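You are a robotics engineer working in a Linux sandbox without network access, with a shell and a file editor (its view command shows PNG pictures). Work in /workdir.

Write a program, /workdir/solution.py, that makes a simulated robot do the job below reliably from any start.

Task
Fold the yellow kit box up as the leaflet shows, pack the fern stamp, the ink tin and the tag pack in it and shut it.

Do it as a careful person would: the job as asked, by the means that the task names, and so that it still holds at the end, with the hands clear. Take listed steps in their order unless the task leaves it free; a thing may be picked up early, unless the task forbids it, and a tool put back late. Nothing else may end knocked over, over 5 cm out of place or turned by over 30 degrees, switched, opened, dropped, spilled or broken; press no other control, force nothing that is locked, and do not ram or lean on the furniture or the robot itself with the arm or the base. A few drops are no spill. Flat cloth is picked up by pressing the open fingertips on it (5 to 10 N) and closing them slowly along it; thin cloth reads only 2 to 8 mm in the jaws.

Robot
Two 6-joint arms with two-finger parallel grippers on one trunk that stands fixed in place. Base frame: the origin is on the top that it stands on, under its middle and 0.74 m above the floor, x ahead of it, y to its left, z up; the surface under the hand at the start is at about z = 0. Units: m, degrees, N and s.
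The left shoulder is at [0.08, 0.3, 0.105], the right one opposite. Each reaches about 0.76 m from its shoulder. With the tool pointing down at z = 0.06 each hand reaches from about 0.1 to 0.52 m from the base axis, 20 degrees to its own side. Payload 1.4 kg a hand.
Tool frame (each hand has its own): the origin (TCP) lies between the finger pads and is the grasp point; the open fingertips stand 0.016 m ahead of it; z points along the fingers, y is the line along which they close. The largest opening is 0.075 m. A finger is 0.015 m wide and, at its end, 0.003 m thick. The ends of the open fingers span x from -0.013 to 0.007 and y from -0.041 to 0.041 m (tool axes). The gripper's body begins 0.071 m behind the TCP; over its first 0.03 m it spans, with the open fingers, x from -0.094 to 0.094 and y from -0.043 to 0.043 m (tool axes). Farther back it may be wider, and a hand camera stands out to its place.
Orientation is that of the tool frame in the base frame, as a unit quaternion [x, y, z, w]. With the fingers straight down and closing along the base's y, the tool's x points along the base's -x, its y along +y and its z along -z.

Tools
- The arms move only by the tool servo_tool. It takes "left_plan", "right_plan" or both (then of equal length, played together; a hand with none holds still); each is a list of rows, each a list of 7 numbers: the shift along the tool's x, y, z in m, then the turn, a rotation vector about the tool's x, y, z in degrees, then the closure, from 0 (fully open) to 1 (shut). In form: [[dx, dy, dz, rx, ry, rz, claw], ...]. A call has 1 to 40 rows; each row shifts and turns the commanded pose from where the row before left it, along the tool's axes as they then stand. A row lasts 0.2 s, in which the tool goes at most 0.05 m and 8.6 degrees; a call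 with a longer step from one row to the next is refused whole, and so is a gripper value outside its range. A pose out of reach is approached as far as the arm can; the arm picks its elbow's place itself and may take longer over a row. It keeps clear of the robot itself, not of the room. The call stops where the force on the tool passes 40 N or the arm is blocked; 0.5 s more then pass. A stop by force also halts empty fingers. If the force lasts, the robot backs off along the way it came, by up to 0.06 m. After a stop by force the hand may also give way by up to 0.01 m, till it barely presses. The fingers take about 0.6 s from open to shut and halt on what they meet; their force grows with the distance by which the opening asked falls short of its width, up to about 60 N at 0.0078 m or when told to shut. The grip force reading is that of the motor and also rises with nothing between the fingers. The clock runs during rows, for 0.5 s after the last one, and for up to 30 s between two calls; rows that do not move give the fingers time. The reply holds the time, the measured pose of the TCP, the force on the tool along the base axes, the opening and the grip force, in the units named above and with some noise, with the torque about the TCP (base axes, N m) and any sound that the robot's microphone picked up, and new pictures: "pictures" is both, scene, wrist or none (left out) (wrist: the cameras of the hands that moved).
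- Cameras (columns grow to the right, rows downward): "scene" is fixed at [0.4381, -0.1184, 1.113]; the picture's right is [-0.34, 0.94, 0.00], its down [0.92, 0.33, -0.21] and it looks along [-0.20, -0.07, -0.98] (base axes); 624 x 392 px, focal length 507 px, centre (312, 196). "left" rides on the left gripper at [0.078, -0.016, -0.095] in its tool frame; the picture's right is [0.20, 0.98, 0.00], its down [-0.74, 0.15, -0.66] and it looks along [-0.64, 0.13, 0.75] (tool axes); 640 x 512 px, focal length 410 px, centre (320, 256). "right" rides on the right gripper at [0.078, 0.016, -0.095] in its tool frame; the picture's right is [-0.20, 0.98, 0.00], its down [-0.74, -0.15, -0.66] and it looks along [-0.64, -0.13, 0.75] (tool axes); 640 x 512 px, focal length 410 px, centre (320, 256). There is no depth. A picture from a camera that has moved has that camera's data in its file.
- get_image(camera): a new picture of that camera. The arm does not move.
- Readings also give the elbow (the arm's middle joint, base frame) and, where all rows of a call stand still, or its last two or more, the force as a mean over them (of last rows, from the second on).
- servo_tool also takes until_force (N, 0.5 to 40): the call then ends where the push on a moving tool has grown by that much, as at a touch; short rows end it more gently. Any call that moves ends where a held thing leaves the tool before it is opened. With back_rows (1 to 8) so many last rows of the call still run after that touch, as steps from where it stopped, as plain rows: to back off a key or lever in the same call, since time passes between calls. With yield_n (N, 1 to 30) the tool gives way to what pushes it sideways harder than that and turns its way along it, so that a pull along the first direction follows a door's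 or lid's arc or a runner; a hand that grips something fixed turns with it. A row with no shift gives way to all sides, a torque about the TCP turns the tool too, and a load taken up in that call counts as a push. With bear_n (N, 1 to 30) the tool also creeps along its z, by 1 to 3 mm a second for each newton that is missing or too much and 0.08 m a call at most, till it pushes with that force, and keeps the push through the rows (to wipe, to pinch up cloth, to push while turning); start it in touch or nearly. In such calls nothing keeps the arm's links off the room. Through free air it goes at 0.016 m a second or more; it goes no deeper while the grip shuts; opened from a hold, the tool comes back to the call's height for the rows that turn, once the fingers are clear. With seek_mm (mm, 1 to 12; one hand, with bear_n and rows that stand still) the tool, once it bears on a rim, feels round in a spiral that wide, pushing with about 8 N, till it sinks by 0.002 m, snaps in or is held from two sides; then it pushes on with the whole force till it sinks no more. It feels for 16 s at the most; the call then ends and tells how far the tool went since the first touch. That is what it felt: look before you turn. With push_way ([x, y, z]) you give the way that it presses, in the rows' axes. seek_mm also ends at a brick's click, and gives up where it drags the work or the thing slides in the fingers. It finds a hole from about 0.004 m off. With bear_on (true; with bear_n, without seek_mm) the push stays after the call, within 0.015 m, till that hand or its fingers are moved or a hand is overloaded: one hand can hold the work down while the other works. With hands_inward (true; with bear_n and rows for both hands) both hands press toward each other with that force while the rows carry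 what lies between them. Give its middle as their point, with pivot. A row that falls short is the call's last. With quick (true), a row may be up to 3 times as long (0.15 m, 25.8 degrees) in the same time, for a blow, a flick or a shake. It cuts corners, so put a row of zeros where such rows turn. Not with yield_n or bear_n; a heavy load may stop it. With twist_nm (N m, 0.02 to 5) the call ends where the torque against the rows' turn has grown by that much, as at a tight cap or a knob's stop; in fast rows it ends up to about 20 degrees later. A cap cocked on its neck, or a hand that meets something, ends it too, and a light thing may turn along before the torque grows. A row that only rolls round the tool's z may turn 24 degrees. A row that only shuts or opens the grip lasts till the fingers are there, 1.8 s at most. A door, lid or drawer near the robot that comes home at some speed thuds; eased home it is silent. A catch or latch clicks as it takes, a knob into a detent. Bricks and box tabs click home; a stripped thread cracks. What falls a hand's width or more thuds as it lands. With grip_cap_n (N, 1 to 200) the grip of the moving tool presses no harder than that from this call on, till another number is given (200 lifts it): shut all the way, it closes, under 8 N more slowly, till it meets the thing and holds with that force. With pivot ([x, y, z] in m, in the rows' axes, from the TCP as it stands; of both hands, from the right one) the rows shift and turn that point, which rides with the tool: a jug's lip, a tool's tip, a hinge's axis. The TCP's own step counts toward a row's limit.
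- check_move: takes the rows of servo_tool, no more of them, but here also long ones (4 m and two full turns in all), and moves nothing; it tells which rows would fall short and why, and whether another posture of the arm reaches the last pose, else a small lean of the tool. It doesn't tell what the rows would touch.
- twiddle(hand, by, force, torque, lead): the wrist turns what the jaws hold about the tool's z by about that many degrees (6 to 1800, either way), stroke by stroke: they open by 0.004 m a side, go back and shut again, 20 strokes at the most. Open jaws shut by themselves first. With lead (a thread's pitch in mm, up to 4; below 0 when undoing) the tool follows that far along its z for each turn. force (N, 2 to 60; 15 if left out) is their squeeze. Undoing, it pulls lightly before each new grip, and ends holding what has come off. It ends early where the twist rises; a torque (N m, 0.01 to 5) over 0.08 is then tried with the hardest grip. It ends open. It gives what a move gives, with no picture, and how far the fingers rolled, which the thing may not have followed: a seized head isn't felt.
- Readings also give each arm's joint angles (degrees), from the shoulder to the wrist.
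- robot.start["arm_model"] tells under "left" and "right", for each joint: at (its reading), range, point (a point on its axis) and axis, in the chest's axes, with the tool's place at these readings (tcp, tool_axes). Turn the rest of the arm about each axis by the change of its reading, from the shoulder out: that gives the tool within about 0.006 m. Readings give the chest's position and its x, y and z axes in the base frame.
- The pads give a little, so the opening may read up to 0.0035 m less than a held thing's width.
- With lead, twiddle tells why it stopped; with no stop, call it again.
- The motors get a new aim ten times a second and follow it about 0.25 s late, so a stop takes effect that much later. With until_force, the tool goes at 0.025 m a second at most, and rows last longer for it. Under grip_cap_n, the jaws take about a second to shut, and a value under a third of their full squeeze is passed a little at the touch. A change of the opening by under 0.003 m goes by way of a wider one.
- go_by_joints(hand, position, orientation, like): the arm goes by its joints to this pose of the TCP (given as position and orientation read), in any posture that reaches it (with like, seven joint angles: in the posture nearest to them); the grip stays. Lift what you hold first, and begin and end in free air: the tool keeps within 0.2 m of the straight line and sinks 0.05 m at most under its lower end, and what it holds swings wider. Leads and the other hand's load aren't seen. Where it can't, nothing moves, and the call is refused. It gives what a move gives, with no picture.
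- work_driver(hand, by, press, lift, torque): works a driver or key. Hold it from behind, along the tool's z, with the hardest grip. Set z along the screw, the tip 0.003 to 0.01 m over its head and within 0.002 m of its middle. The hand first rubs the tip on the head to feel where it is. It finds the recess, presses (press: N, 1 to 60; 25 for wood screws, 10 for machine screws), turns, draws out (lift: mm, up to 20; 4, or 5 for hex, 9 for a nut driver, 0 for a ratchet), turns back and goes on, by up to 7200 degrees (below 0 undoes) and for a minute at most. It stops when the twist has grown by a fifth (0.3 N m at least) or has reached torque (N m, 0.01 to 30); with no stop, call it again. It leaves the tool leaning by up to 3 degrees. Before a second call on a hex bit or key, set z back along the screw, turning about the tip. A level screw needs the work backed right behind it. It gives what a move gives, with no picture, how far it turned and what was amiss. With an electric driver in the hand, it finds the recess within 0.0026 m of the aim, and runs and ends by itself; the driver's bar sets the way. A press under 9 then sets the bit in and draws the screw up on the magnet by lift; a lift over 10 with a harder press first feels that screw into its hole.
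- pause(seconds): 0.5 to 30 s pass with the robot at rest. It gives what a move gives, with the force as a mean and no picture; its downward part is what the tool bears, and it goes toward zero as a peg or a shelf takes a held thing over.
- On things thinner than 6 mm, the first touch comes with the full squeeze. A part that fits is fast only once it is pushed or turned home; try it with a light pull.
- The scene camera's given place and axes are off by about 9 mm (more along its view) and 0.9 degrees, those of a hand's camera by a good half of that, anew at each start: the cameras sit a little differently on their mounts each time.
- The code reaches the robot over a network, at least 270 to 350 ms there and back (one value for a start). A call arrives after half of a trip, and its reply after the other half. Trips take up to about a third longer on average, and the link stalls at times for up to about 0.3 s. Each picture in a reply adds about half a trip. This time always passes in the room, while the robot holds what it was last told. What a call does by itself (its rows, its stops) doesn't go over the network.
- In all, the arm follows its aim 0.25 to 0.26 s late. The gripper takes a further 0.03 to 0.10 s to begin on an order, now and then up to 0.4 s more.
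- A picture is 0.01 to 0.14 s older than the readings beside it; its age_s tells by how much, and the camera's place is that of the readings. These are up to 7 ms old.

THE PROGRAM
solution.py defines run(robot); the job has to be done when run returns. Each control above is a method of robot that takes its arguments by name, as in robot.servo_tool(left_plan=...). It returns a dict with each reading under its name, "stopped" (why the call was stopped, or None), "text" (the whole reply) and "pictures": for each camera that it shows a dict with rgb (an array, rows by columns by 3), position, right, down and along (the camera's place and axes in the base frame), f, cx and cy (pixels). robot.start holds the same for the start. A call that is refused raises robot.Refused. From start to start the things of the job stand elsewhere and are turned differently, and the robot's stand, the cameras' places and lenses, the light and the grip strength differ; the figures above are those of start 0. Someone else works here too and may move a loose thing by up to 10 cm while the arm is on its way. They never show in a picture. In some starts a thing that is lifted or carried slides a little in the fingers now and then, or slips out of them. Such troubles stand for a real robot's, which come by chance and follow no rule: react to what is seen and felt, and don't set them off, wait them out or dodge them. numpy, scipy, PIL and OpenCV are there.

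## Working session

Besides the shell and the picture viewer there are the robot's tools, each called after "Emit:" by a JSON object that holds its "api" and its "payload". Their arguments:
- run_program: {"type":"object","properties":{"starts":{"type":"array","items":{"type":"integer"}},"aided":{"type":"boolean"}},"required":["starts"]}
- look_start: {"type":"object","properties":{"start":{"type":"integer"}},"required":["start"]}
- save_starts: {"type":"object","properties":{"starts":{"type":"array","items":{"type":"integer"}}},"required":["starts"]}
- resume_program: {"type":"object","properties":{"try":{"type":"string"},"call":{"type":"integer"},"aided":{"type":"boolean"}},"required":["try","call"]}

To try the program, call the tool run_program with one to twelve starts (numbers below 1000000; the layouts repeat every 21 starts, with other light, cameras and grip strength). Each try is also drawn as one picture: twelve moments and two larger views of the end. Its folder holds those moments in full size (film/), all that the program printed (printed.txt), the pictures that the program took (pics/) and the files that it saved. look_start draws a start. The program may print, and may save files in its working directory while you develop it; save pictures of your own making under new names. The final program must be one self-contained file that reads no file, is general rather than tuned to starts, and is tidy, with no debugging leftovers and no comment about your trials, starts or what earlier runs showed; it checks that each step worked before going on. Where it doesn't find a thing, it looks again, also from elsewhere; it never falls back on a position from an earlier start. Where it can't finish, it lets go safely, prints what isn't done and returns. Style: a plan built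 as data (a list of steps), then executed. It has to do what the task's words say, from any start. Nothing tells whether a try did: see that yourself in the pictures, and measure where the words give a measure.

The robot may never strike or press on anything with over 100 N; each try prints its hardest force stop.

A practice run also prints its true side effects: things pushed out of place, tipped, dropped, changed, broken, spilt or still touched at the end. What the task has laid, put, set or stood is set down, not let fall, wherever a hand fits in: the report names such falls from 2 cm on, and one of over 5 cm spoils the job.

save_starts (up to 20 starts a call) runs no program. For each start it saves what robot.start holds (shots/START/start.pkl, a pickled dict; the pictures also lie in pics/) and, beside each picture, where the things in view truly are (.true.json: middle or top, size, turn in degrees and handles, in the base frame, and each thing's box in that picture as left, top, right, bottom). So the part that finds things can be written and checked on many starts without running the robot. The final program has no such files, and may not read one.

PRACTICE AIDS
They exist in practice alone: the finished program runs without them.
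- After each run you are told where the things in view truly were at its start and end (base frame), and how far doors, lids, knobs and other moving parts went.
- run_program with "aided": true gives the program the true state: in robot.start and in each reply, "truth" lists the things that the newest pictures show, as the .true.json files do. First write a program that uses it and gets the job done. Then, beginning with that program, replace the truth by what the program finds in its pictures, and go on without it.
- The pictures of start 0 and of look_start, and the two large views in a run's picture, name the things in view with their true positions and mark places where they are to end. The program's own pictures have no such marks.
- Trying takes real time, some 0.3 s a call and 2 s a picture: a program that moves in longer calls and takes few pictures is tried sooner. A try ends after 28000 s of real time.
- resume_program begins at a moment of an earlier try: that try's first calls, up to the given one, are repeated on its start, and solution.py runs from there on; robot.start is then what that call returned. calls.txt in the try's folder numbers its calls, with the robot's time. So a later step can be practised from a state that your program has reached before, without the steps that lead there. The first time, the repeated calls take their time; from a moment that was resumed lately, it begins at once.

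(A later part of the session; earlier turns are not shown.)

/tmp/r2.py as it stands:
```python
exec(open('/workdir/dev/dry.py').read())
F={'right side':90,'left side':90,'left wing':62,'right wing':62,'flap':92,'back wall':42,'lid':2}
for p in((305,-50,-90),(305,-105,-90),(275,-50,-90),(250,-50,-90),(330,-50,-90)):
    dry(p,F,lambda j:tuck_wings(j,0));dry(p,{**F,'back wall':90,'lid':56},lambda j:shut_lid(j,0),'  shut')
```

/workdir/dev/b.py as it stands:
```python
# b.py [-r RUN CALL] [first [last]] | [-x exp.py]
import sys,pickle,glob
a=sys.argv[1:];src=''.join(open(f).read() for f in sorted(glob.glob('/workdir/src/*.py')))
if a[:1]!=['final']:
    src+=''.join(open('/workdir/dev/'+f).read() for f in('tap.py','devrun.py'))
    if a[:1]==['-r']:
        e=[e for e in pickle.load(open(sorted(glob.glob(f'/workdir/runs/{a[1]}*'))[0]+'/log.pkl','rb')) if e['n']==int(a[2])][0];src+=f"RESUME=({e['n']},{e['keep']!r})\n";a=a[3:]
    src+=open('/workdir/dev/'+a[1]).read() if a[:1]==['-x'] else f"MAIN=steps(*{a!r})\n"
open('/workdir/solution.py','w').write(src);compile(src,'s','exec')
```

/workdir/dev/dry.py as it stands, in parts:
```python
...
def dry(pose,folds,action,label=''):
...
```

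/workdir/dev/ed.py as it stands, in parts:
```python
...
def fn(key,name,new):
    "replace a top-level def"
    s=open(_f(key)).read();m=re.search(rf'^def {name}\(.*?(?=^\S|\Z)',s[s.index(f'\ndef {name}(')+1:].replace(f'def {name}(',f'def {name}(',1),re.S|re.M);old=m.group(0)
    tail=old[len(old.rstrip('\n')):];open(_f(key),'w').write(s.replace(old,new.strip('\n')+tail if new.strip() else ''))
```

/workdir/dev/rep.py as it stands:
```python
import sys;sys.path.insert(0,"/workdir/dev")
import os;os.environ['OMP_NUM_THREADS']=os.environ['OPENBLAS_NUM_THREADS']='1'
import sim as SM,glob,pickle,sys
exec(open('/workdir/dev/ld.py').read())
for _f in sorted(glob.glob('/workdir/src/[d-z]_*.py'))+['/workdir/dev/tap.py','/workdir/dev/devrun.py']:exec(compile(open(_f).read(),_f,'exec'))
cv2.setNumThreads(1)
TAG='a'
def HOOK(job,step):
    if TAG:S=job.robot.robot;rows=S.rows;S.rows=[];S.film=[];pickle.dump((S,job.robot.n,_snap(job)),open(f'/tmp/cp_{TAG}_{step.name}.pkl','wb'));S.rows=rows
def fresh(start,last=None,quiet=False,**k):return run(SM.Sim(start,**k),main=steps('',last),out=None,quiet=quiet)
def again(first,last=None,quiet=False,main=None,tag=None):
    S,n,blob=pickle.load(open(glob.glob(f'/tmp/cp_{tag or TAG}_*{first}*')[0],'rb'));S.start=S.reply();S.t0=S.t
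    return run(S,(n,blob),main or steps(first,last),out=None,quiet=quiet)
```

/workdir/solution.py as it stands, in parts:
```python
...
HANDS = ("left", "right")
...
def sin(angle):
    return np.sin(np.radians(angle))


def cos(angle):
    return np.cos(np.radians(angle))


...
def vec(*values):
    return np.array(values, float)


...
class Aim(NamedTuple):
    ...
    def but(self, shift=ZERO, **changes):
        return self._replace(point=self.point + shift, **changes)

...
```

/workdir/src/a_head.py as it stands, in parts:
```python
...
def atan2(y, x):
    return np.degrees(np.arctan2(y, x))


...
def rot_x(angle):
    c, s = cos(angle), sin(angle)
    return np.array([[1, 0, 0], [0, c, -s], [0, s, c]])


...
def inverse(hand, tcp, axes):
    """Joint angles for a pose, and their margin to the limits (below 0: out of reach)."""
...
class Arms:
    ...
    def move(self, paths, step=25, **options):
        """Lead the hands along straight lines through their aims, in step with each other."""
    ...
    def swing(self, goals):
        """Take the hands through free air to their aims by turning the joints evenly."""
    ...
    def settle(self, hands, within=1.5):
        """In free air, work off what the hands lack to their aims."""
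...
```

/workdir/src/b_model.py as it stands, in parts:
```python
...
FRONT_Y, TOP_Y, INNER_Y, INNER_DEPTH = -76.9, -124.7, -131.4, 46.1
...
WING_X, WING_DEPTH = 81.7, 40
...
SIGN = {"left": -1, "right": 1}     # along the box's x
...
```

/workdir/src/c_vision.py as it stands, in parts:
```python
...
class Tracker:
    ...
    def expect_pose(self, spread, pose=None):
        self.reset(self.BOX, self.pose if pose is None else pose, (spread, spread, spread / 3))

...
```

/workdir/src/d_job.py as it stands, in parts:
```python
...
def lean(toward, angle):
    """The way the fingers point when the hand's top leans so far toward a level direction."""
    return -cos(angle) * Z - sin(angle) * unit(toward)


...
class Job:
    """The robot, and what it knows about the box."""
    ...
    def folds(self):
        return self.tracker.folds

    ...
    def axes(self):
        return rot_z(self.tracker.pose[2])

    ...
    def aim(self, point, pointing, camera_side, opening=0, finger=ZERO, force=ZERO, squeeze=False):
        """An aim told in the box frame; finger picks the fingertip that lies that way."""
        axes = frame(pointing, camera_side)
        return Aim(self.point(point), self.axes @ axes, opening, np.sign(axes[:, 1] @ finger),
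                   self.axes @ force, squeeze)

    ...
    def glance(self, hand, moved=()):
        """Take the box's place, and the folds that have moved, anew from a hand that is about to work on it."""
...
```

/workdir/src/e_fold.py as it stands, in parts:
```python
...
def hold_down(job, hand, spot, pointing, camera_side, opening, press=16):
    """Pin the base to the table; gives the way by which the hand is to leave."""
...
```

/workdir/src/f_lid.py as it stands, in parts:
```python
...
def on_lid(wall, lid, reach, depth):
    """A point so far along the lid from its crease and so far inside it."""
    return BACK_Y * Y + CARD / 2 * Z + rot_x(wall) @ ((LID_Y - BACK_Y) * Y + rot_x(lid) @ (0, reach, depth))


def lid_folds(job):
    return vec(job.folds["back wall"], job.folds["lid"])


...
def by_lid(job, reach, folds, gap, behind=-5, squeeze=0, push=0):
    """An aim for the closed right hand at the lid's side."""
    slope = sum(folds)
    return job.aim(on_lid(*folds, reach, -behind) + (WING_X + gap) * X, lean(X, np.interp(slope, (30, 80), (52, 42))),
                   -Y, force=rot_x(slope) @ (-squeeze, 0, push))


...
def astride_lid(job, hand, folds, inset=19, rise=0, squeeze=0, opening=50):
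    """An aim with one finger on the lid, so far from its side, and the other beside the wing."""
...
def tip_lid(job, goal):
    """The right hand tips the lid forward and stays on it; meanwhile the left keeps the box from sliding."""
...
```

```bash
cd /workdir; cat src/d_job.py
```

```text
# ---------------------------------------------------------------- the job

def lean(toward, angle):
    """The way the fingers point when the hand's top leans so far toward a level direction."""
    return -cos(angle) * Z - sin(angle) * unit(toward)


def parked(hand):
    """An aim at which a hand is out of the other one's way."""
    return Aim(vec(330, 290 * SIDE[hand], 170), frame(lean(-X, 15), -X))


def sweep(name, angles):
    return [{name: angle} for angle in angles]


class Job:
    """The robot, and what it knows about the box."""

    WATCH = {"left": ((-60, 200, 150), -40), "right": ((-100, -140, 150), 25)}   # place and heading

    def __init__(self, robot):
        self.robot = robot
        self.arms = Arms(robot)
        self.tracker = Tracker(robot.start)
        self.obstacles = None
        self.snag = None            # the places of cloth that is joined to the blank
        self.heap = None            # where that cloth belongs
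        self.packed = set()
        self.room_to_left = 0       # the table is free up to this y

    @property
    def folds(self):
        return self.tracker.folds

    @property
    def axes(self):
        return rot_z(self.tracker.pose[2])

    def point(self, local):
        return vec(*self.tracker.pose[:2], 0) + self.axes @ local

    def aim(self, point, pointing, camera_side, opening=0, finger=ZERO, force=ZERO, squeeze=False):
        """An aim told in the box frame; finger picks the fingertip that lies that way."""
        axes = frame(pointing, camera_side)
        return Aim(self.point(point), self.axes @ axes, opening, np.sign(axes[:, 1] @ finger),
                   self.axes @ force, squeeze)

    def shoot(self, name):
        return Shot(name, self.robot.get_image(camera=name)["pictures"][name], self.arms.reply)

    def learn(self, shots, doubts=(), reach=50):
        seen = self.tracker.update(shots, doubts, reach) > .5
        self.arms.offsets = {hand: self.tracker.state[where] for hand, where in Tracker.OFFSETS.items()}
        return seen

    def glance(self, hand, moved=()):
        """Take the box's place, and the folds that have moved, anew from a hand that is about to work on it."""
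        before = self.tracker.pose.copy()
        self.tracker.expect_pose(5)
        self.tracker.expect_folds({name: self.folds[name] + 4 for name in moved}, 8)
        if not self.learn([self.shoot(hand)], [sweep(name, range(0, 50, 4)) for name in moved]) \
                or np.linalg.norm(self.tracker.pose - before) > 20:
            raise Failure("the box is not where it was")

    def watch(self, hand, centre=None):
        """The aim from which a hand overlooks the work."""
        if centre is None:
            centre = vec(max(self.tracker.pose[0], 270), self.tracker.pose[1], 0)
        place, heading = self.WATCH[hand]
        back = -rot_z(heading)[:, 0]
        return Aim(np.clip(centre, (240, -160, 0), (350, -20, 0)) + place, frame(lean(back, 12), back))

    def stand_back(self, hands=HANDS):
        self.arms.swing({hand: self.watch(hand) for hand in hands})

    def stand_aside(self, farther=0):
        """Take both arms out of the scene camera's view of the work."""
        aims = {}
        for hand, place in (("left", vec(330, 330 + 20 * farther, 200)), ("right", vec(170 - 40 * farther, -620, 200))):
            back = (arm_base(hand) - place) * (1, 1, 0)
            aims[hand] = Aim(place, frame(lean(back, 25), back), OPEN)
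        self.arms.swing(aims)

    def inspect(self, expected=None, doubts=()):
        """Step back and measure the box with all three cameras."""
        self.stand_back()
        self.arms.wait(.5)
        self.measure([self.shoot(name) for name in ("scene", *HANDS)], expected, doubts)

    def measure(self, shots, expected, doubts):
        """Fit the box to pictures, as expected or else as it was; search for it if need be."""
        before = self.tracker.pose
        shapes = [expected, {name: self.folds[name] for name in expected}] if expected else [{}]
        for scope in ((), (130, 21), (250, 60), (1000, 180)):
            for folds in shapes:
                self.tracker.expect_folds(folds)
                self.tracker.expect_pose(12)
                if scope:
                    self.tracker.search(shots[0], before, *scope)
                if self.learn(shots, doubts):
                    return
        self.tracker.expect_pose(12, before)
        raise Failure("the box cannot be made out")

    def recover(self, doubts):
        """After a mishap, let go and see how the box is now, if need be with the arms out of the view."""
        self.let_go()
        if self.obstacles is None:
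            return
        try:
            self.inspect(doubts=doubts)
        except Failure:
            self.stand_aside()
            self.measure([self.shoot("scene")], None, doubts)
            self.inspect(doubts=doubts)

    def let_go(self):
        """Take the pressure off, open the hands and lift them clear."""
        arms = self.arms
        for hand in sorted(HANDS, key=lambda hand: np.linalg.norm(arms.aim[hand].force)):
            arms.rest(hand)
            with suppress(Failure):
                arms.swing({hand: arms.aim[hand]})
                if arms.opening(hand) > arms.jaws[hand] + 1:
                    arms.move({hand: [arms.aim[hand].but(opening=min(OPEN, arms.opening(hand) + 14))] * 3})
        for hand in 2 * sorted(HANDS, key=lambda hand: -arms.aim[hand].point[2]):
            aim = arms.aim[hand]
            out = aim.but(-aim.axes[:, 2] * np.clip(110 - aim.point[2], 0, 85))
            rise = max(0, 150 - out.point[2])
            with suppress(Failure):     # the other hand may be in the way until it is lifted
                arms.move({hand: [out, out.but(rise * (Z + .5 * SIDE[hand] * Y))]})
            arms.rest(hand)


# ---------------------------------------------------------------- finding and placing the blank

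WORK = vec(320, -62, -90)           # the box is folded with its lid away from the robot
LID_WORK = vec(200, -62, -90)       # here the lid too lies on the table
PACKING = vec(305, -50, -90)        # and here a hand fits between the box and the robot
TABLE_X = 425                       # the table reaches at least this far
BLANK_MIDDLE = 55 * Y
MOST_PULL = 23                      # on cloth that has caught on the blank
STRAIGHT = 3                        # a route begins with so many poses in a straight line


def obstacle_map(shot, camera, blank):
    """What stands on the table besides the blank."""
    x, y = np.meshgrid(GRID_X, GRID_Y, indexing="ij")
    free_view = from_above(shot.hidden | blank, camera, outside=1) == 0
    colour = np.log(from_above(shot.rgb, camera) + 5)
    colour -= np.median(colour[free_view & (np.abs(x - 240) < 170) & (np.abs(y + 80) < 220)], 0)
    things = ((np.ptp(colour, axis=2) > .3) | (colour.mean(2) < -.36)) & (x < TABLE_X)
    things |= (from_above(shot.yellow, camera) > .5) & (x < TABLE_X + 40)
    things = cv2.morphologyEx((things & free_view).astype("u1"), cv2.MORPH_OPEN, np.ones((4, 4)))
    return cv2.morphologyEx(things, cv2.MORPH_CLOSE, np.ones((15, 15))) > 0


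def yellow_patch(shot, camera, points):
    """The yellow pixels that hang together with most of these points."""
    labels = cv2.connectedComponents(grown(shot.yellow > .5, 1))[1]
    column, row = np.clip(camera.project(points), 0, np.array(labels.shape[::-1]) - 1).astype(int).T
    return labels == 1 + np.bincount(labels[row, column], minlength=2)[1:].argmax()


def places_of(chart):
    rows, columns = np.nonzero(chart)
    return np.c_[GRID_X[rows], GRID_Y[columns], 0 * rows]


def survey(job, shot):
    """Note what stands round the blank, and what cloth is joined to its flap."""
    camera = job.tracker.camera(shot)
    outlines = [outline @ job.axes.T + job.point(ZERO) for outline in panel_corners(job.folds)]
    blank = grown(camera.cover(shot.light.shape, outlines), 2)
    job.obstacles = obstacle_map(shot, camera, blank)
    blocked = job.obstacles[(GRID_X > 150) & (GRID_X < TABLE_X)].sum(0) > 3
    job.room_to_left = GRID_Y[blocked & (GRID_Y > 30)].min(initial=400)
    joined = yellow_patch(shot, camera, np.array([outline.mean(0) for outline in outlines])) > grown(blank, 2)
    cloth = places_of(from_above(joined, camera, 15) > .5)
    job.snag = cloth if len(cloth) > 80 else None
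    if job.heap is None and job.snag is not None:
        job.heap = np.median(cloth, 0)


def find_blank(job, attempt):
    """Find the blank from above, then learn the errors of the arms and cameras on it."""
    arms, tracker = job.arms, job.tracker
    arms.move({hand: arms.aim[hand].but(50 * Z) for hand in HANDS})
    job.stand_aside(attempt)
    scene = job.shoot("scene")
    if tracker.search(scene) < .7 or not job.learn([scene], reach=24):
        raise Failure("the flat box is not to be seen")
    for hand in HANDS:
        shots = []
        nearest = next(y for y in range(60 * SIDE[hand] - 40, 900, 10)
                       if np.linalg.norm((job.point(y * Y) - arm_base(hand))[:2]) > 255)
        for target, height, swivel in ((0, 130, 0), (70, 90, -30), (30, 70, 35)):
            centre = job.point((nearest + target) * Y)
            back = unit((arm_base(hand) - centre) * (1, 1, 0))
            camera_side = rot_z(swivel * SIDE[hand]) @ back
            view = Aim(centre + 20 * camera_side + height * Z, frame(lean(back, 16), camera_side), OPEN)
            if not shots:
                arms.swing({hand: view.but(50 * Z)})
            arms.move({hand: [view] * 3})
            shots.append(job.shoot(hand))
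        tracker.fit_mount(hand, shots)
        if not job.learn(shots, reach=110):
            raise Failure(f"the {hand} hand's camera does not make out the box")
        arms.move({hand: view.but(80 * Z)})
        arms.swing({hand: job.watch(hand).but(70 * Y * (hand == "left"))})
    survey(job, scene)


def route(job, goal):
    """Poses that draw the blank straight out from what may lie on its lid, then take it to a goal by a free way."""
    def hazard(part, margin):
        distance = cv2.distanceTransform((~(job.obstacles & part)).astype("u1"), cv2.DIST_L2, 5) * CELL
        return np.maximum(1 - distance / margin, 0) ** 2

    start = job.tracker.pose
    angle = wrap(goal[2] - start[2])
    yaws = start[2] + angle * np.r_[np.zeros(STRAIGHT + 1), np.linspace(0, 1, int(abs(angle) / 7) + 2), 1, 1]
    left, right = hazard(GRID_Y > 60, 60), hazard(GRID_Y <= 60, 24)
    xs, ys = GRID_X[::2], GRID_Y[::2]
    cost = (xs[:, None] - start[0]) ** 2. + (ys - start[1]) ** 2.
    sideways = (xs[:, None] - start[0]) * cos(start[2]) + (ys - start[1]) * sin(start[2])
    costs = []
    for number, yaw in enumerate(yaws):
        for axis in (0, 1):
            cost = np.min([np.roll(cost, k, axis) + .25 * k * k for k in range(-8, 9)], 0)
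        flat = number <= STRAIGHT
        outline = stencil([corners @ rot_z(yaw).T for corners in panel_corners(job.folds)], 330)
        beyond = xs + (rot_z(yaw) @ BLANK_MIDDLE)[0] - (TABLE_X - 45)
        cost = cost + overlap((12 if flat else 4) * left + 8 * right, outline)[::2, ::2] \
            + 40 * np.maximum(beyond, 0)[:, None] + flat * sideways ** 2
        costs.append(cost)
    poses = [vec(*goal[:2], yaws[-1])]
    for yaw, cost in zip(yaws[::-1], costs[::-1]):
        away = ((xs[:, None] - poses[0][0]) ** 2 + (ys - poses[0][1]) ** 2) / (2 * CELL) ** 2
        row, column = np.unravel_index((cost + .25 * away).argmin(), cost.shape)
        poses.insert(0, vec(xs[row], ys[column], yaw))
    poses = np.array([start] + poses[1:])
    poses[1:-1] = (poses[:-2] + 2 * poses[1:-1] + poses[2:]) / 4
    return poses


def take_wall(job, grip, back=0):
    """Take the box by its right side wall; gives the way by which the hand is to leave."""
    arms, hand = job.arms, "right"
    middle = SIDE_X + 30 * cos(job.folds["right side"])

    def astride(height, opening, x=middle):
        return job.aim((x, 0, height), lean(-Y, back), -Y, opening)

    arms.swing({hand: astride(110, 44)})
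    job.glance(hand)
    arms.move({hand: astride(62, 44)}, grip_cap_n=grip)
    arms.settle([hand], 3)
    arms.move({hand: [astride(14, 44), astride(14, 20)] + [astride(14, 0, SIDE_X)] * 3}, step=14)
    if not 0 < arms.opening(hand) < 7:
        raise Failure("the side wall is not in the hand")
    return lambda: {hand: [astride(14, 0, SIDE_X), astride(14, 20, SIDE_X + 3), astride(14, 44), astride(110, 44)]}


def carrying(job, pose, lift=0, pitch=0, back=0):
    """The aim at which the hand on the side wall has the box at a pose, lifted and with its lid pitched up."""
    job.tracker.expect_pose(10, pose)
    tilt = rot_x(pitch) @ rot_y((95 - job.folds["right side"]) * min(1, lift / 42))
    return job.aim(tilt @ (SIDE_X, 0, 17) + lift * Z, tilt @ lean(-Y, back), tilt @ -Y)


def slide(job, poses):
    """Take the box through the poses; in a turn its lid is raised."""
    away = take_wall(job, 30)
    raised = (np.arange(len(poses)) > STRAIGHT) * np.clip(np.abs(poses[:, 2] - poses[-1, 2]) / 25 - .3, 0, 1)
    job.arms.move({"right": [carrying(job, pose, 42 * share, 9 * share) for pose, share in zip(poses, raised)]}, step=8)
    job.arms.move(away(), step=14)


def pose_with(local, place, yaw):
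    """The pose at which a point of the box lies at a place."""
    return vec(*(place - rot_z(yaw) @ local)[:2], yaw)


def draw_out(job):
    """Draw the flap back from the cloth as far as there is room."""
    edge, yaw = (FLAP_Y + FLAP_DEPTH) * Y, job.tracker.pose[2]
    room = cv2.distanceTransform((~(job.obstacles & (GRID_Y < 0))).astype("u1"), cv2.DIST_L2, 5) * CELL
    corners = np.vstack(panel_corners(job.folds))
    merits = {}
    for swivel in range(-15, 31, 3):
        for back in range(20, 61, 10):
            pose = pose_with(edge + back * Y, job.point(edge), yaw + swivel)
            clearance = sample(room, cell_of(corners @ rot_z(pose[2]).T + pose)[None]).min()
            merits[tuple(pose)] = back + 3 * min(clearance, 10) - abs(swivel) / 2 - max(0, abs(pose[0] - 285) - 55)
    slide(job, np.linspace(job.tracker.pose, max(merits, key=merits.get), STRAIGHT + 1))


def tug(job, on_flap):
    """Pinch the cloth where it has caught on a corner of the flap and draw the box off it; tells if they came apart."""
    arms, start, lift, back = job.arms, job.tracker.pose, 125, 25
    cloth = (job.snag - job.point(ZERO)) @ job.axes
    corner = vec(65, FLAP_Y + FLAP_DEPTH, 0)
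    if (np.linalg.norm(cloth - corner, axis=1) < 24).sum() < 12:
        corner[0] = -65
    spot, opening = (corner * (.74, 1, 1) - 16 * Y, 48) if on_flap else (corner + 22 * Y, OPEN)
    pinch = job.aim(spot + 3 * Z, -Z, Y + .4 * X, opening)
    heap = pinch.but(job.heap - pinch.point + (0, -45, 50), opening=0)
    anchor = heap.but((0, 85, lift - 40))
    line = unit((anchor.point - (420, -300, 0)) * (1, 1, 0))
    yaw = atan2(-line[0], line[1]) - 15 + corner[0] / 13

    def apart(distance, tension=0):
        pose = pose_with(corner, anchor.point - distance * line, yaw)
        return carrying(job, pose, lift, 0, back).but(force=-tension * line)

    arms.swing({"left": pinch.but(150 * Z)})
    away = take_wall(job, 200, back)
    arms.move({"left": [pinch.but(10 * Z), pinch.but(force=-3 * Z), pinch.but(force=-3 * Z, opening=0)]})
    tension = 0
    with suppress(Failure):     # whatever comes of the pull, both things have to be laid down
        arms.move({"left": [pinch.but(lift * Z, opening=0), anchor],
                   "right": [carrying(job, start, lift, 0, back), apart(90)]})
        for distance in range(125, 340, 35):
            tension = max(0, arms.force("right") @ line)
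            if tension > MOST_PULL:
                break
            arms.move({"right": apart(distance, tension)})
    if tension > MOST_PULL:
        arms.move({"right": arms.aim["right"]})
        arms.move({"left": [anchor, heap], "right": [apart(90), carrying(job, start, 45, 0, back)]})
    with suppress(Failure):
        arms.move({"left": [heap, *[heap.but(opening=OPEN)] * 2, heap.but(130 * Z, opening=OPEN)]})
    shot = job.shoot("scene")
    camera = job.tracker.camera(shot)
    lid = np.array([job.point((x, y, arms.aim["right"].point[2] - 25)) for x in (-50, 0, 50) for y in (150, 200, 250)])
    parted = not (yellow_patch(shot, camera, lid) & yellow_patch(shot, camera, job.snag)).any()
    arms.move({"right": [carrying(job, start, height, height / 25, back) for height in (lift if parted else 45, 0)]}, step=14)
    arms.move(away(), step=14)
    return parted


def free_flap(job, attempt):
    job.arms.swing({"left": parked("left")})
    parted = tug(job, attempt % 2) if attempt else draw_out(job)
    job.inspect({name: job.folds[name] for name in ("right side", "back wall", "lid")})
    job.stand_aside()
    shot = job.shoot("scene")
    job.tracker.mark_arms(shot)
    survey(job, shot)
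    if parted:
        job.snag = None


def fitted(job, goal, room):
    """A pose moved to the right as far as it takes to have that much room on its left."""
    return vec(goal[0], np.clip(job.room_to_left - room, goal[1] - 55, goal[1]), goal[2])


def lies_at(job, goal, room):
    error = wrap(job.tracker.pose - fitted(job, goal, room), vec(9000, 9000, 360))
    return (np.abs(error) < (14, 12, 4)).all()


def place_box(job, attempt, goal, room):
    start, goal = job.tracker.pose, fitted(job, goal, room)
    job.arms.swing({"left": parked("left")})
    slide(job, route(job, goal) if abs(goal[2] - start[2]) > 10 else np.linspace(start, goal, STRAIGHT + 1))
    job.inspect({"right side": job.folds["right side"]})
```

```bash
cd /workdir; sed -n 1,110p src/e_fold.py; cat src/g_goods.py
```

```text
# ---------------------------------------------------------------- folding

RUB = 7     # the thrust with which an edge is rubbed up
FRONT_SHAPES = [{"front wall": a, "inner wall": b} for a in range(0, 71, 10) for b in range(0, 151, 15)]


class Hinge(NamedTuple):
    """A panel that lies flat on the table, and the closed hand that is to fold it up."""
    job: Job
    hand: str
    panels: tuple           # those that bend, the outermost last
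    crease: np.ndarray
    out: np.ndarray         # from the crease to the free edge
    depth: float
    camera_side: np.ndarray
    aside: float = 0        # the hand leans toward its camera's side
    slant: float = 28       # and at most so far outward

    @property
    def edge(self):
        axes, shift = panel_frames(self.job.folds)[self.panels[-1]]
        return axes @ (self.crease + self.depth * self.out) + shift - CARD / 2 * Z

    @property
    def swing(self):
        return atan2(self.edge[2], (self.edge - self.crease) @ self.out)

    def at(self, swing, gap=2, slant=0, below=0, push=0, thrust=0):
        """An aim by the free edge as it stands at that swing; push acts across the panel, thrust along it."""
        along, normal = cos(swing) * self.out + sin(swing) * Z, cos(swing) * Z - sin(swing) * self.out
        pointing = cos(self.aside) * lean(self.out, min(slant, self.slant)) - sin(self.aside) * self.camera_side
        return self.job.aim(self.crease + (self.depth + gap) * along - below * Z, pointing,
                            self.camera_side, force=push * normal - thrust * along)

    def rub_up(self, swing, slant):
        """Set the fingertips on the table against the cut edge and take it up with them."""
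        meet = [self.at(0, 9, -2, below) for below in (-6, -3, -1)]
        meet += [self.at(0, 8, -2, 1, -1), self.at(0, 1, -2, 2, -3, RUB), self.at(0, 1, -2, 2, -2, RUB),
                 self.at(0, 1, -2, 1, 0, RUB)]
        self.job.arms.move({self.hand: meet + [
            self.at(a, 1, slant * min(1, a / 9), 0, min(2.5, a / 12), RUB)
            for a in np.linspace(0, swing, 4 + int(swing / 10))[1:]]}, step=9)

    def lift_edge(self, enough):
        """Each lift leaves the edge a little higher, and so gives the next one more hold."""
        job, arms, hand = self.job, self.job.arms, self.hand
        arms.swing({hand: self.at(0, 10, below=-70)})
        for lifts in range(7):
            job.glance(hand, self.panels if lifts else ())
            arms.move({hand: self.at(0, 10, below=-10)})
            arms.settle([hand], 2.5)
            if self.swing >= enough:
                return
            if self.swing < 3:
                self.rub_up(8, -5)
                arms.move({hand: [self.at(8, 1, -5, thrust=RUB)] * 3 + [self.at(6, 3, -5), self.at(4, 12, -2, -4)]})
            swing = 45 - self.swing / 2
            self.rub_up(swing, -9)
            arms.wait(2.5)
            arms.move({hand: [self.at(swing, 3, -9), self.at(swing, 16), self.at(0, 10, below=-70)]}, step=18)
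        raise Failure("the edge slips off the fingers")

    def fold(self, angle, press):
        """Take the edge up, push the panel over, and press it there to set."""
        def on_way(swing, share=1, rise=0):
            over = np.interp(swing, (60, 110), (0, 1))
            push = min(press, np.interp(swing, (0, 60, 100, 137, 160), (1.5, 3, 4.4, 7, 20)))
            return self.at(swing, 2 - 15 * over, np.interp(swing, (10, 70), (8, 28)),
                           (8 - rise) * (1 - over) + 4 * over * cos(swing), share * push, 3 * (1 - over))

        job, arms, hand = self.job, self.job.arms, self.hand
        self.lift_edge(15)
        start = np.clip(self.swing - 4, 12, 55)
        arms.move({hand: [on_way(start, 0).but(job.axes @ self.out * 16, force=ZERO), on_way(start, 0)]
                   + [on_way(a) for a in np.linspace(start, 55, 4)]}, step=8)
        rise = 0
        for share in (1, 1.3, 1.6, 1.9):    # a finger that hangs low jams against the edge
            rise = np.clip(arms.aim[hand].point[2] - arms.actual(hand)[2], -3, 16)
            arms.move({hand: [on_way(a, share, rise) for a in (58, 64, 70)]}, step=8)
            if (arms.actual(hand) - arms.aim[hand].point) @ job.axes @ self.out < 8:
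                break
        else:
            raise Failure("the panel does not go over")
        rise = np.clip(arms.aim[hand].point[2] - arms.actual(hand)[2], -3, 8)
        arms.move({hand: [on_way(a, rise=rise) for a in np.linspace(76, min(angle, 125), 6)]}, step=8)
        if angle > 135:
            arms.move({hand: [on_way(a) for a in np.linspace(135, angle, 3)]}, step=9)
        arms.wait(5)
        arms.move({hand: [on_way(a, max(0, a - 95) / (angle - 85)) for a in np.linspace(angle - 15, 85, 4)]
                   + [self.at(50, -6, 28), self.at(55, 45, 20)]}, step=14)


def hold_down(job, hand, spot, pointing, camera_side, opening, press=16):
    """Pin the base to the table; gives the way by which the hand is to leave."""
    def above(height, force=0):
        point = vec(*spot, CARD + min(height, 20)) - pointing * max(0, height - 20)
        return job.aim(point, pointing, camera_side, opening, force=-force * Z)

    job.arms.swing({hand: above(90)})
    job.glance(hand)
    job.arms.move({hand: above(12)})
    job.arms.settle([hand], 2.5)
    give = np.linalg.norm(forward(hand, above(0, press).joints(hand))[0] - above(0).tcp)
    job.arms.move({hand: [above(4), above(-2), above(0, press * min(1, MOST_GIVE / give))]})
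    return {hand: [above(0), above(20), above(90)]}


def hold_from_afar(job, hand):
    """Pin the base with a hand that leans toward its shoulder, clear of the other arm."""


# ---------------------------------------------------------------- packing

GOODS_TOP = 23              # as they lie on their board
PEEK = vec(15, 0, -85)      # from a grasp to where the hand's camera sees the good well, in tool axes


class Good(NamedTuple):
    size: tuple         # the longer side first
    colour: str
    place: tuple        # in the box


GOODS = {"fern stamp": Good((44, 44), "wood", (-37, 2)),
         "ink tin": Good((62, 42), "magenta", (34, 29)),
         "tag pack": Good((70, 40), "teal", (33, -25))}


def colour_maps(shot, camera):
    """How much of each place on the table has each colour; the table's wood gives the white balance."""
    colour = np.log(shot.rgb + 8)
    warmth = colour[..., 0] - colour[..., 2]
    table = colour[(shot.hidden == 0) & (warmth > .05) & (warmth < .7) & (shot.light > np.median(shot.light))]
    colour -= np.median(table, 0) if len(table) else 5
    red, green, blue = cv2.split(colour)
    plain, card = np.ptp(colour, axis=2) < .4, shot.yellow > .9
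    kinds = {"teal": (green - red > .24) & (blue - red > .3) & (blue - green < .6),
             "magenta": (red - green > .1) & (blue - green > .3),
             "green": (green - red > .17) & (blue - green < .2),
             "wood": plain & (green > -.33) & ~card, "ground": plain & (green < -.33) | card, "any": True}
    return {name: from_above(cv2.GaussianBlur((kind & (shot.hidden == 0)).astype("f4"), (0, 0), 500 / camera.place[2]),
                             camera, GOODS_TOP) for name, kind in kinds.items()}


def likeness(good, maps):
    """A map of how much each place looks like the good."""
    def share(colour, inner, outer):
        steps = CELL * np.arange(-(outer // CELL), outer // CELL + 1)
        radius = np.hypot(steps, steps[:, None])
        ring = (radius >= inner) & (radius <= outer)
        return overlap(maps[colour], ring / ring.sum())

    if good.colour == "wood":       # the stamp shows against the board or the box, and from near by also by its fern
        score = np.maximum(share("wood", 0, 20) * share("ground", 33, 39) ** 2,
                           np.minimum(1, 7 * share("green", 0, 14)) * np.minimum(1, 2 * share("wood", 0, 7))
                           * (2 * share("wood", 17, 21) - 1 - 10 * share("green", 24, 30)))
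    else:
        score = share(good.colour, 0, 21) - 2 * share(good.colour, 48, 57) - 1 + share("wood", 48, 57) \
            + share("ground", 48, 57) - 2 * np.minimum(share("teal", 0, 30), share("magenta", 0, 30))
    return score * (share("any", 0, 33) > .97) * np.outer(GRID_X < TABLE_X + 90, GRID_Y < 50)


def spot(job, shot, good):
    """Where a picture shows a good: x, y and the heading of its longer side."""
    job.tracker.mark_arms(shot)
    camera = job.tracker.camera(shot)
    score = likeness(good, colour_maps(shot, camera))
    if score.max() < .55:
        return None
    row, column = np.argwhere((score > score.max() - .08) & grown(score == score.max(), 8)).mean(0).round().astype(int)
    picture = np.log(shot.rgb + 8)
    rim = np.array([[[rot_z(90 * k) @ (1, share, 0) * (*good.size, 0) / 2 + rot_z(90 * k) @ (across, 0, 0)
                      for share in np.linspace(-.85, .85, 12)] for across in (-2, 2)] for k in range(4)])
    centres = np.array([(GRID_X[row] + x, GRID_Y[column] + y, GOODS_TOP)
                        for x in range(-16, 17, 2) for y in range(-16, 17, 2)])
    best = (0, None)
    for heading in range(0, 180, 4):
        pixels = camera.project(centres[:, None] + rim.reshape(-1, 3) @ rot_z(heading).T)
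        strips = sample(picture, pixels).reshape(-1, 4, 2, 12, 3).mean(3)
        contrast = np.sqrt(np.linalg.norm(strips[:, :, 0] - strips[:, :, 1], axis=2)).sum(1)
        if contrast.max() > best[0]:
            best = contrast.max(), vec(*centres[contrast.argmax(), :2], heading)
    return best[1]


def find_good(job, good):
    """Look for a good from above, and failing that with the hand's camera from place to place."""
    found = spot(job, job.shoot("scene"), good)
    for x, y, heading in ((330, -200, -100), (330, -400, -110), (260, -540, -130), (260, -330, 125)):
        if found is None:
            job.arms.swing({"right": Aim(vec(x, y, 150), frame(-Z, rot_z(heading)[:, 0]), OPEN)})
            found = spot(job, job.shoot("right"), good)
    if found is None:
        raise Failure("it is not to be seen")
    return found


def grasp_of(arms, good, found):
    """An aim across the good that keeps the hand clear of its arm's foot, and how far it leans from its camera."""
    headings = found[2] + np.arange(0, 360, 90 if good.size[0] == good.size[1] else 180)
    choices = {(slant, tip, heading): 7 * slant + 20 * abs(tip) + abs(wrap(heading + 100))
               for slant in range(-8, 33, 8) for tip in range(-10, 11, 5) for heading in headings}
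    for slant, tip, heading in sorted(choices, key=choices.get):
        side = rot_z(heading)[:, 0]
        aim = Aim(vec(*found[:2], 9 + abs(tip) / 6), frame(lean(-side, slant), side) @ rot_x(tip), OPEN)
        peek = aim.but(aim.axes @ PEEK)
        camera = aim.tcp + aim.axes @ (98, 16, -105) - arm_base("right")
        if inverse("right", aim.tcp, aim.axes)[1] > 6 and inverse("right", peek.tcp, aim.axes)[1] > -2 \
                and np.hypot(*camera[:2]) > 106 and arms.fits("right", aim) and arms.fits("right", peek):
            return aim, slant
    raise Failure("it lies where the hand cannot take it")


def swing_wide(arms, goal):
    """Swing the right hand round far enough out for its camera to pass its arm's foot."""
    for aim in (arms.aim["right"], goal):
        out = (aim.point - arm_base("right")) * (1, 1, 0)
        if np.linalg.norm(out) < 240:
            arms.swing({"right": aim.but(250 * unit(out) - out)})
    arms.swing({"right": goal})


def colour_at(job, shot, good, found):
    """How much of a good's place has its colour."""
    job.tracker.mark_arms(shot)
    maps = colour_maps(shot, job.tracker.camera(shot))
    spots = block(*np.outer(good.size, np.linspace(-.42, .42, 9)), [0]) @ rot_z(found[2]).T + (*found[:2], 0)
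    own, seen = (sample(maps[colour], cell_of(spots)[None]).sum() for colour in (good.colour, "any"))
    return own / (seen + 1)


def pick_up(job, good):
    """Close in on a good, looking again at each stage; gives the grasp and its slant."""
    arms, hand = job.arms, "right"
    found = None
    for _ in range(6):
        before = find_good(job, good) if found is None else found
        aim, slant = grasp_of(arms, good, before)
        swing_wide(arms, aim.but(aim.axes @ PEEK))
        shot = job.shoot(hand)
        found = spot(job, shot, good)
        if found is None or np.linalg.norm((found - before)[:2]) > 15:
            continue
        aim, slant = grasp_of(arms, good, found)
        aim = aim.but(opening=good.size[1] + 24)
        lift = Z * (58 if reach_in_box(job, good, found) < 110 else 34)
        arms.swing({hand: aim.but(lift)})
        arms.settle([hand], 2)
        if colour_at(job, job.shoot(hand), good, found) > .75 * colour_at(job, shot, good, found):
            arms.move({hand: [aim] + [aim.but(squeeze=True)] * 6}, step=14, grip_cap_n=30)
            arms.move({hand: aim.but(lift, squeeze=True)}, step=14)
            return aim, slant
    raise Failure("it does not lie still")


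def set_down(arms, aim):
    """Lower what the right hand holds till it rests, let go of it and rise."""
    held = aim.but(squeeze=True)
    arms.move({"right": [held.but(6 * Z), held.but(Z), held.but(-Z, force=-2 * Z)]}, step=12)
    arms.move({"right": [aim] * 4 + [aim.but(55 * Z)]}, step=16)


def reach_in_box(job, good, found):
    """How far a good reaches out of the box's floor; below 0 it lies within."""
    corners = block(*np.outer(good.size, (-.5, .5)), [0]) @ rot_z(found[2]).T + (*found[:2], 0)
    return (np.abs((corners - job.point(7 * Y)) @ job.axes)[:, :2] - (82, 68)).max()


def look_into_box(job, name):
    """Note whether a good lies in the box."""
    good = GOODS[name]
    job.arms.swing({"right": job.aim((good.place[0] + 38, 0, 125), -Z, X, OPEN)})
    shot = job.shoot("right")
    job.tracker.expect_pose(5)
    job.learn([shot])
    found = spot(job, shot, good)
    job.stand_back(["right"])
    if found is not None and reach_in_box(job, good, found) < 0:
        job.packed.add(name)


def pack(job, attempt, name):
    arms, hand, good = job.arms, "right", GOODS[name]

    def over(x, y, height):
        pointing = lean(-X, min(slant, 16 if good.place[0] > 0 else -6))
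        return job.aim((x, y, height), pointing, X, good.size[1] + 9, squeeze=True)

    def check_hold():
        if abs(arms.opening(hand) - good.size[1]) > 6:
            raise Failure("it is not in the hand")

    arms.swing({"left": parked("left")})
    if attempt:
        look_into_box(job, name)
    if name in job.packed:
        return
    grasp, slant = pick_up(job, good)
    lifted = arms.aim[hand]
    try:
        check_hold()
        swing_wide(arms, over(150, 15, 45))
        check_hold()
        job.glance("scene")
    except Failure:
        if arms.opening(hand) > 5:
            swing_wide(arms, lifted)
            set_down(arms, grasp)
        raise
    arms.move({hand: [over(145, 10, 64), over(*good.place, 64), over(*good.place, 52)]}, step=18)
    check_hold()
    arms.settle([hand], 2)
    set_down(arms, over(*good.place, 6).but(squeeze=False))
    arms.move({hand: over(*good.place, 100).but(squeeze=False)})
    look_into_box(job, name)
```

```bash
cd /workdir; cat dev/ed.py; cat > /tmp/e.py <<'E'
exec(open('/workdir/dev/ed.py').read())
fn('f','astride_lid','''def astride_lid(job, hand, folds, inset=19, rise=0, squeeze=0, opening=50):
    """An aim with one finger on the lid, so far from its side, and the other beside the wing."""
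    out, inside = SIGN[hand] * X, rot_x(sum(folds)) @ Z
    across = cos(30) * out + sin(30) * inside
    upright = lean(out, atan2(-across[2], cos(30)))
    camera_side = SIGN[hand] * np.cross(upright, across)
    return job.aim(on_lid(*folds, 105, -6) + (WING_X - inset) * out - rise * inside, upright + .3 * camera_side,
                   camera_side, opening, -out, .8 * inside * (not rise) - squeeze * out)
''')
fn('f','tip_lid','''def tip_lid(job, goal):
    """The right hand tips the lid forward and stays on it; meanwhile the left keeps the box from sliding."""
    def at(folds, gap, push=0):
        reach, behind = (np.interp(folds[0], (45, 85), span) for span in ((55, 105), (20, 8)))
        return by_lid(job, reach, folds, gap, behind, push=push)

    arms, start = job.arms, lid_folds(job)
    arms.swing({"right": at(start, 50).but(60 * Z)})
    away = hold_down(job, "left", (55, FRONT_Y - 22), lean(-X - .4 * Y, 35), -X - .4 * Y, 0, 4)
    job.glance("right")
    arms.move({"right": [at(start, 40), at(start, 16)]})
    arms.settle(["right"], 2)
    way = [*np.linspace(start, (90, start[1] / 2), 7), (90, 18)]
    arms.move({"right": [at(start, -18)] + [at(folds, -18, folds[0] / 100) for folds in way]
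               + [astride_lid(job, "right", goal, opening=opening) for opening in (0, 50, 50)]}, step=7)
    arms.move(away)
''')
E
python3 /tmp/e.py; python3 dev/b.py -x dev/e19.py >/dev/null; python3 /tmp/r2.py; cat dev/e19.py; cat dev/cl.py
```

```text
# helpers for editing the sources
import re,glob
def _f(key):return glob.glob(f'/workdir/src/{key}_*.py')[0]
def rep(key,old,new):
    s=open(_f(key)).read();assert s.count(old)==1,(s.count(old),old);open(_f(key),'w').write(s.replace(old,new))
def fn(key,name,new):
    "replace a top-level def"
    s=open(_f(key)).read();m=re.search(rf'^def {name}\(.*?(?=^\S|\Z)',s[s.index(f'\ndef {name}(')+1:].replace(f'def {name}(',f'def {name}(',1),re.S|re.M);old=m.group(0)
    tail=old[len(old.rstrip('\n')):];open(_f(key),'w').write(s.replace(old,new.strip('\n')+tail if new.strip() else ''))
 (305, -50, -90) tip_lid leanr -2 ; tuck_wings leanl -6 ; both arms 34 lfingtip-rfingtip; both leanl -6 ; both leanr -14 
  shut (305, -50, -90) 
 (305, -105, -90) tip_lid leanr -7 ; tuck_wings leanl -6 ; both leanr -21 ; both arms 34 lfingtip-rfingtip; both leanl -3 
  shut (305, -105, -90) 
 (275, -50, -90) tuck_wings leanl -3 ; both arms 35 lfingtip-rfingtip; both leanl -2 ; both leanr -13 
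  shut (275, -50, -90) 
 (250, -50, -90) hold_down mast 27 lcam; tip_lid mast 27 lcam; both arms 36 lfingtip-rfingtip; both leanr -12 
  shut (250, -50, -90) shut_lid arms 39 lfingroot-rfingroot
 (330, -50, -90) tip_lid leanr -6 ; tuck_wings leanl -10 ; both leanl -9 ; both leanr -17 ; both arms 33 lfingtip-rfingtip
  shut (330, -50, -90) 
LIMIT=80
_tug=tug
def tug(job,on):
    job.tugged=True;r=_tug(job,on);print('tug',on,'parted',r);return r
def MAIN(job):
    for s in PLAN:
        if not carry_out(job,s):print('NOT DONE',s.name);return
        if 'turn the' in s.name and getattr(job,'tugged',0):return
exec(open('/workdir/dev/rep.py').read())
import mujoco,json
TAG=None
S=SM.Sim(6,err=0);J=Job(S)
LAY=[(lambda t:(t['centre'][0]*1000,t['centre'][1]*1000,t['yaw']))({t['name']:t for t in json.load(open(f'/workdir/shots/{i}/pics/000_scene.true.json'))['things']}['yellow kit box']) for i in range(21)]
G={k:[i for i,n in enumerate(S.gname) if n.startswith(k) and n[1:] in('upper','fore','wrist','body','motor','rod','cam','fingtip','fingroot')] for k in 'lr'};G['m']=[i for i,n in enumerate(S.gname) if n=='mast']
def put(h,a):
    q=a.but(force=ZERO).joints(h);S.d.qpos[S.qa[h]]=np.radians(q-SM.Q0);S.d.qpos[S.fa[h]]=a.opening/2000;mujoco.mj_kinematics(S.m,S.d);return q
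_k=np.arange(3000)+.5;_z=1-2*_k/3000;DIRS=np.vstack([np.c_[np.sqrt(1-_z*_z)*np.cos(2.39996*_k),np.sqrt(1-_z*_z)*np.sin(2.39996*_k),_z],[(cos(a),sin(a),0) for a in range(0,360,5)]])
VS=[np.unique(np.vstack([f[1] for f in fs]).round(2),axis=0) for fs in S.faces]
def dist(A,B):
    pr=lambda i:(VS[i]@S.d.geom_xmat[i].reshape(3,3).T+S.d.geom_xpos[i]*1000)@DIRS.T
    hi={a:pr(a).max(0) for a in A};lo={b:pr(b).min(0) for b in B};return min((round((lo[b]-hi[a]).max()),S.gname[a],S.gname[b]) for a in A for b in B)
def clear(l,r):
    put('left',l);put('right',r);return dist(G['l'],G['r']),dist(G['l']+G['r'],G['m'])Traceback (most recent call last):
  File "/workdir/dev/b.py", line 8, in <module>
    src+=open('/workdir/dev/'+a[1]).read() if a[:1]==['-x'] else f"MAIN=steps(*{a!r})\n"
         ~~~~^^^^^^^^^^^^^^^^^^^^^^
FileNotFoundError: [Errno 2] No such file or directory: '/workdir/dev/dev/e19.py'
```

```bash
cd /workdir; cat > /tmp/r3.py <<'E'
exec(open('/workdir/dev/dry.py').read())
for p in((305,-50,-90),(305,-105,-90)):
  job=Job(S);job.tracker.expect_pose(1,vec(*p))
  for st in ((30,19),(30,49,0,3.5),(50,49,0,3.5),(62,49,0,3.5),(62,19),(54,19,40),(54,-40,70)):
    o=[]
    for h in HANDS:
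        a=astride_lid(job,h,(90,st[0]),*st[1:]);q,m=inverse(h,a.tcp,a.axes);o.append((q.round().astype(int).tolist(),round(m)))
    print(st,o,(a.axes[:,2]@job.axes).round(2))
E
python3 /tmp/r3.py; sed -n 545,575p runs/085_start7/calls.txt | cut -c1-170; cat dev/tx.py dev/cm.py
```

```text
(30, 19) [([28, 28, 71, 84, 63, 50], 4), ([13, 22, 81, 88, 64, 34], 0)] [-0.4 -0.3 -0.9]
(30, 49, 0, 3.5) [([31, 32, 66, 84, 62, 54], 4), ([18, 23, 79, 86, 64, 39], 2)] [-0.4 -0.3 -0.9]
(50, 49, 0, 3.5) [([32, 25, 84, 70, 57, 48], 18), ([17, 18, 93, 76, 58, 30], 12)] [-0.5 -0.3 -0.8]
(62, 49, 0, 3.5) [([33, 24, 91, 64, 55, 43], 24), ([18, 17, 100, 71, 56, 25], 17)] [-0.5 -0.3 -0.8]
(62, 19) [([29, 21, 94, 65, 55, 38], 23), ([13, 16, 101, 74, 57, 19], 14)] [-0.5 -0.3 -0.8]
(54, 19, 40) [([26, 26, 76, 80, 56, 39], 8), ([12, 21, 83, 87, 58, 22], 1)] [-0.5 -0.3 -0.8]
(54, -40, 70) [([17, 27, 69, 92, 57, 28], -4), ([2, 26, 72, 99, 61, 11], -11)] [-0.5 -0.3 -0.8]
(30, 19) [([34, 35, 61, 84, 62, 58], 4), ([4, 21, 82, 91, 66, 25], -3)] [-0.4 -0.3 -0.9]
(30, 49, 0, 3.5) [([37, 40, 53, 85, 62, 61], 3), ([9, 21, 82, 89, 65, 30], -1)] [-0.4 -0.3 -0.9]
(50, 49, 0, 3.5) [([38, 31, 75, 69, 57, 55], 19), ([8, 17, 95, 81, 60, 20], 7)] [-0.5 -0.3 -0.8]
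(62, 49, 0, 3.5) [([39, 29, 82, 62, 56, 51], 26), ([8, 16, 101, 77, 58, 14], 11)] [-0.5 -0.3 -0.8]
(62, 19) [([36, 26, 87, 63, 56, 47], 25), ([3, 16, 101, 80, 59, 8], 8)] [-0.5 -0.3 -0.8]
(54, 19, 40) [([33, 32, 68, 78, 56, 47], 10), ([3, 21, 84, 92, 60, 12], -4)] [-0.5 -0.3 -0.8]
(54, -40, 70) [([25, 31, 64, 89, 56, 37], -1), ([-7, 28, 70, 104, 63, 2], -16)] [-0.5 -0.3 -0.8]
545 1123.5 s servo_tool
546 1123.8 s get_image
547 1127.4 s servo_tool
548 1128.4 s servo_tool
549 1128.7 s get_image
550 1129.4 s check_move
551 1129.7 s check_move
552 1130.9 s servo_tool
553 1134.2 s servo_tool
554 1135.6 s servo_tool
555 1135.9 s get_image
556 1136.6 s check_move
557 1136.9 s check_move
558 1137.2 s check_move
559 1137.5 s check_move
560 1141.5 s servo_tool
561 1142.6 s servo_tool
562 1143.6 s servo_tool
563 1144.8 s servo_tool
564 1146.5 s servo_tool
565 1147.7 s servo_tool
566 1148.9 s servo_tool
567 1151.5 s servo_tool
568 1152.8 s pause
569 1153.2 s get_image
570 1153.7 s get_image
571 1154.1 s get_image
572 1156.8 s servo_tool
573 1159.6 s servo_tool
574 1159.9 s get_image
575 1163.3 s servo_tool
import pickle,sys,glob
L=pickle.load(open(sorted(glob.glob(f'/workdir/runs/{sys.argv[1]}*'))[0]+'/log.pkl','rb'))
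ns=[int(v) for v in sys.argv[2].split(',')] if len(sys.argv)>2 else None
for e in L:
    t=e['r'].get('text','')
    if (ns and e['n'] in ns) or (not ns and ('reach' in t or e['r'].get('stopped'))):print(e['n'],e['tag'],' | '.join(l for l in t.split('\n') if not l.startswith(('left_','right_','chest','t:')))[:520])
# cm.py RUN a b: tracked command against the measured pose
exec(open('/workdir/dev/rep.py').read().replace('import sim as SM,','import '))
L=pickle.load(open(sorted(glob.glob('/workdir/runs/'+sys.argv[1]+'*'))[0]+'/log.pkl','rb'));f=lambda v,n=0:','.join(f'{a:.{n}f}' for a in np.round(v,n)+0)
for e in L:
    if int(sys.argv[2])<=e['n']<=int(sys.argv[3]) and 'left_position' in e['r']:
        A=_restore(e['keep'],None).arms;A.reply=e['r'];o=f"#{e['n']} {e['tag'][:8]}"
        for h in HANDS:
            o+=f" |{h[0]} d {f(A.command[h][0]-read_pose(e['r'],h)[0])} dq {f(inverse(h,*A.command[h])[0]-read_joints(e['r'],h),1)} F {f(A.force(h))}"
        print(o)
```

```bash
cd /workdir; python3 dev/tx.py 085_start7 550,551,556,557,558,559,560,561,562,563 | cut -c1-600; python3 dev/lg.py 085_start7 549 563 | cut -c1-260; cat dev/lg.py
```

```text
550 fits every row is in reach
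551 fits every row is in reach
556 fits right hand would fall short: row 1 (row 1: the arm would meet the robot's body; short by 0.024 m and 2.0 degrees; no clear posture reaches the last pose from here; it does with the tool turned by [-15.0, -1.0, 0.0] degrees about the base axes)
557 fits right hand would fall short: row 1 (row 1: the arm would meet the robot's body; short by 0.028 m and 3.0 degrees; no clear posture reaches the last pose from here; it does with the tool turned by [-10.0, -11.0, 2.0] degrees about the base axes)
558 fits right hand would fall short: row 1 (row 1: the arm would meet the robot's body; short by 0.038 m and 74.0 degrees; another posture of the arm reaches the last pose)
559 fits every row is in reach
560 pick_up right hand out of reach, approached as far as the arm can: row 16 (row 16: the arm would meet the robot's body; short by 0.003 m and 7.0 degrees) | right joints allow a turn about the tool's z of: [0.0, -80.0]
561 let_go left joints allow a turn about the tool's z of: [130.0, -120.0]
562 let_go right joints allow a turn about the tool's z of: [10.0, -80.0]
563 let_go left joints allow a turn about the tool's z of: [130.0, -120.0]
#552 swing_wide |r aim 101,-51,150 act 104.2,-50.4,152.2 z -6,12 F 1,-1,-1 w0.0 g21 317,-48,-90
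#553 swing_wide |r aim 404,-49,94 act 404.1,-50.0,101.1 z 1,2 F 1,0,0 w74.7 g0 317,-48,-90
#554 swing_wide |r aim 357,-111,94 act 354.5,-110.2,96.5 z 1,2 F 0,1,0 w74.7 g0 317,-48,-90
#560 pick_up |r aim 341,-119,43 act 343.9,-151.8,67.7 z 5,2 F 0,0,1 w64.0 g0 317,-48,-90
#561 let_go |l aim -336,25,167 act -336.0,24.4,166.6 z 0,15 F 0,1,0 w0.0 g38 317,-48,-90
#562 let_go |r aim 344,-152,68 act 343.6,-151.1,70.3 z 6,2 F 0,0,0 w64.0 g0 317,-48,-90
#563 let_go |l aim -336,25,167 act -336.1,24.3,166.6 z 0,15 F 0,1,0 w0.0 g39 317,-48,-90
# lg.py RUN a b [keys]: per call readings, in the estimated box frame
exec(open('/workdir/dev/rep.py').read().replace('import sim as SM,','import '))
d=(glob.glob('/workdir/runs/'+sys.argv[1]) or sorted(glob.glob(f'/workdir/runs/{sys.argv[1].replace("last","")}*')))[-1]
L=pickle.load(open(d+'/log.pkl','rb'));f=lambda v,n=0:','.join(f'{a:.{n}f}' for a in np.round(v,n)+0)
for e in L:
    if int(sys.argv[2])<=e['n']<=int(sys.argv[3]) and 'left_position' in e['r']:
        j=_restore(e['keep'],None);A=j.arms;A.reply=e['r'];o=f"#{e['n']} {e['tag']}";B=j.axes;O=j.point(ZERO)
        for h in HANDS:
            if f' {h[0]}F' in e['line']:o+=f" |{h[0]} aim {f((A.aim[h].point-O)@B)} act {f((A.actual(h)-O)@B,1)} z {f((forward(h,A.true_joints(h))[1][:,2]@B*57.3)[:2])} F {f(A.force(h)@B)} w{A.opening(h):.1f} g{e['r'][h+'_grip_force']:.0f}"
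        print(o,f(e['T']['box'][[0,1,3]]) if 'box' in e['T'] else '',*[f'{k}={e["T"].get(k,0):.0f}' for k in sys.argv[4:]])
```

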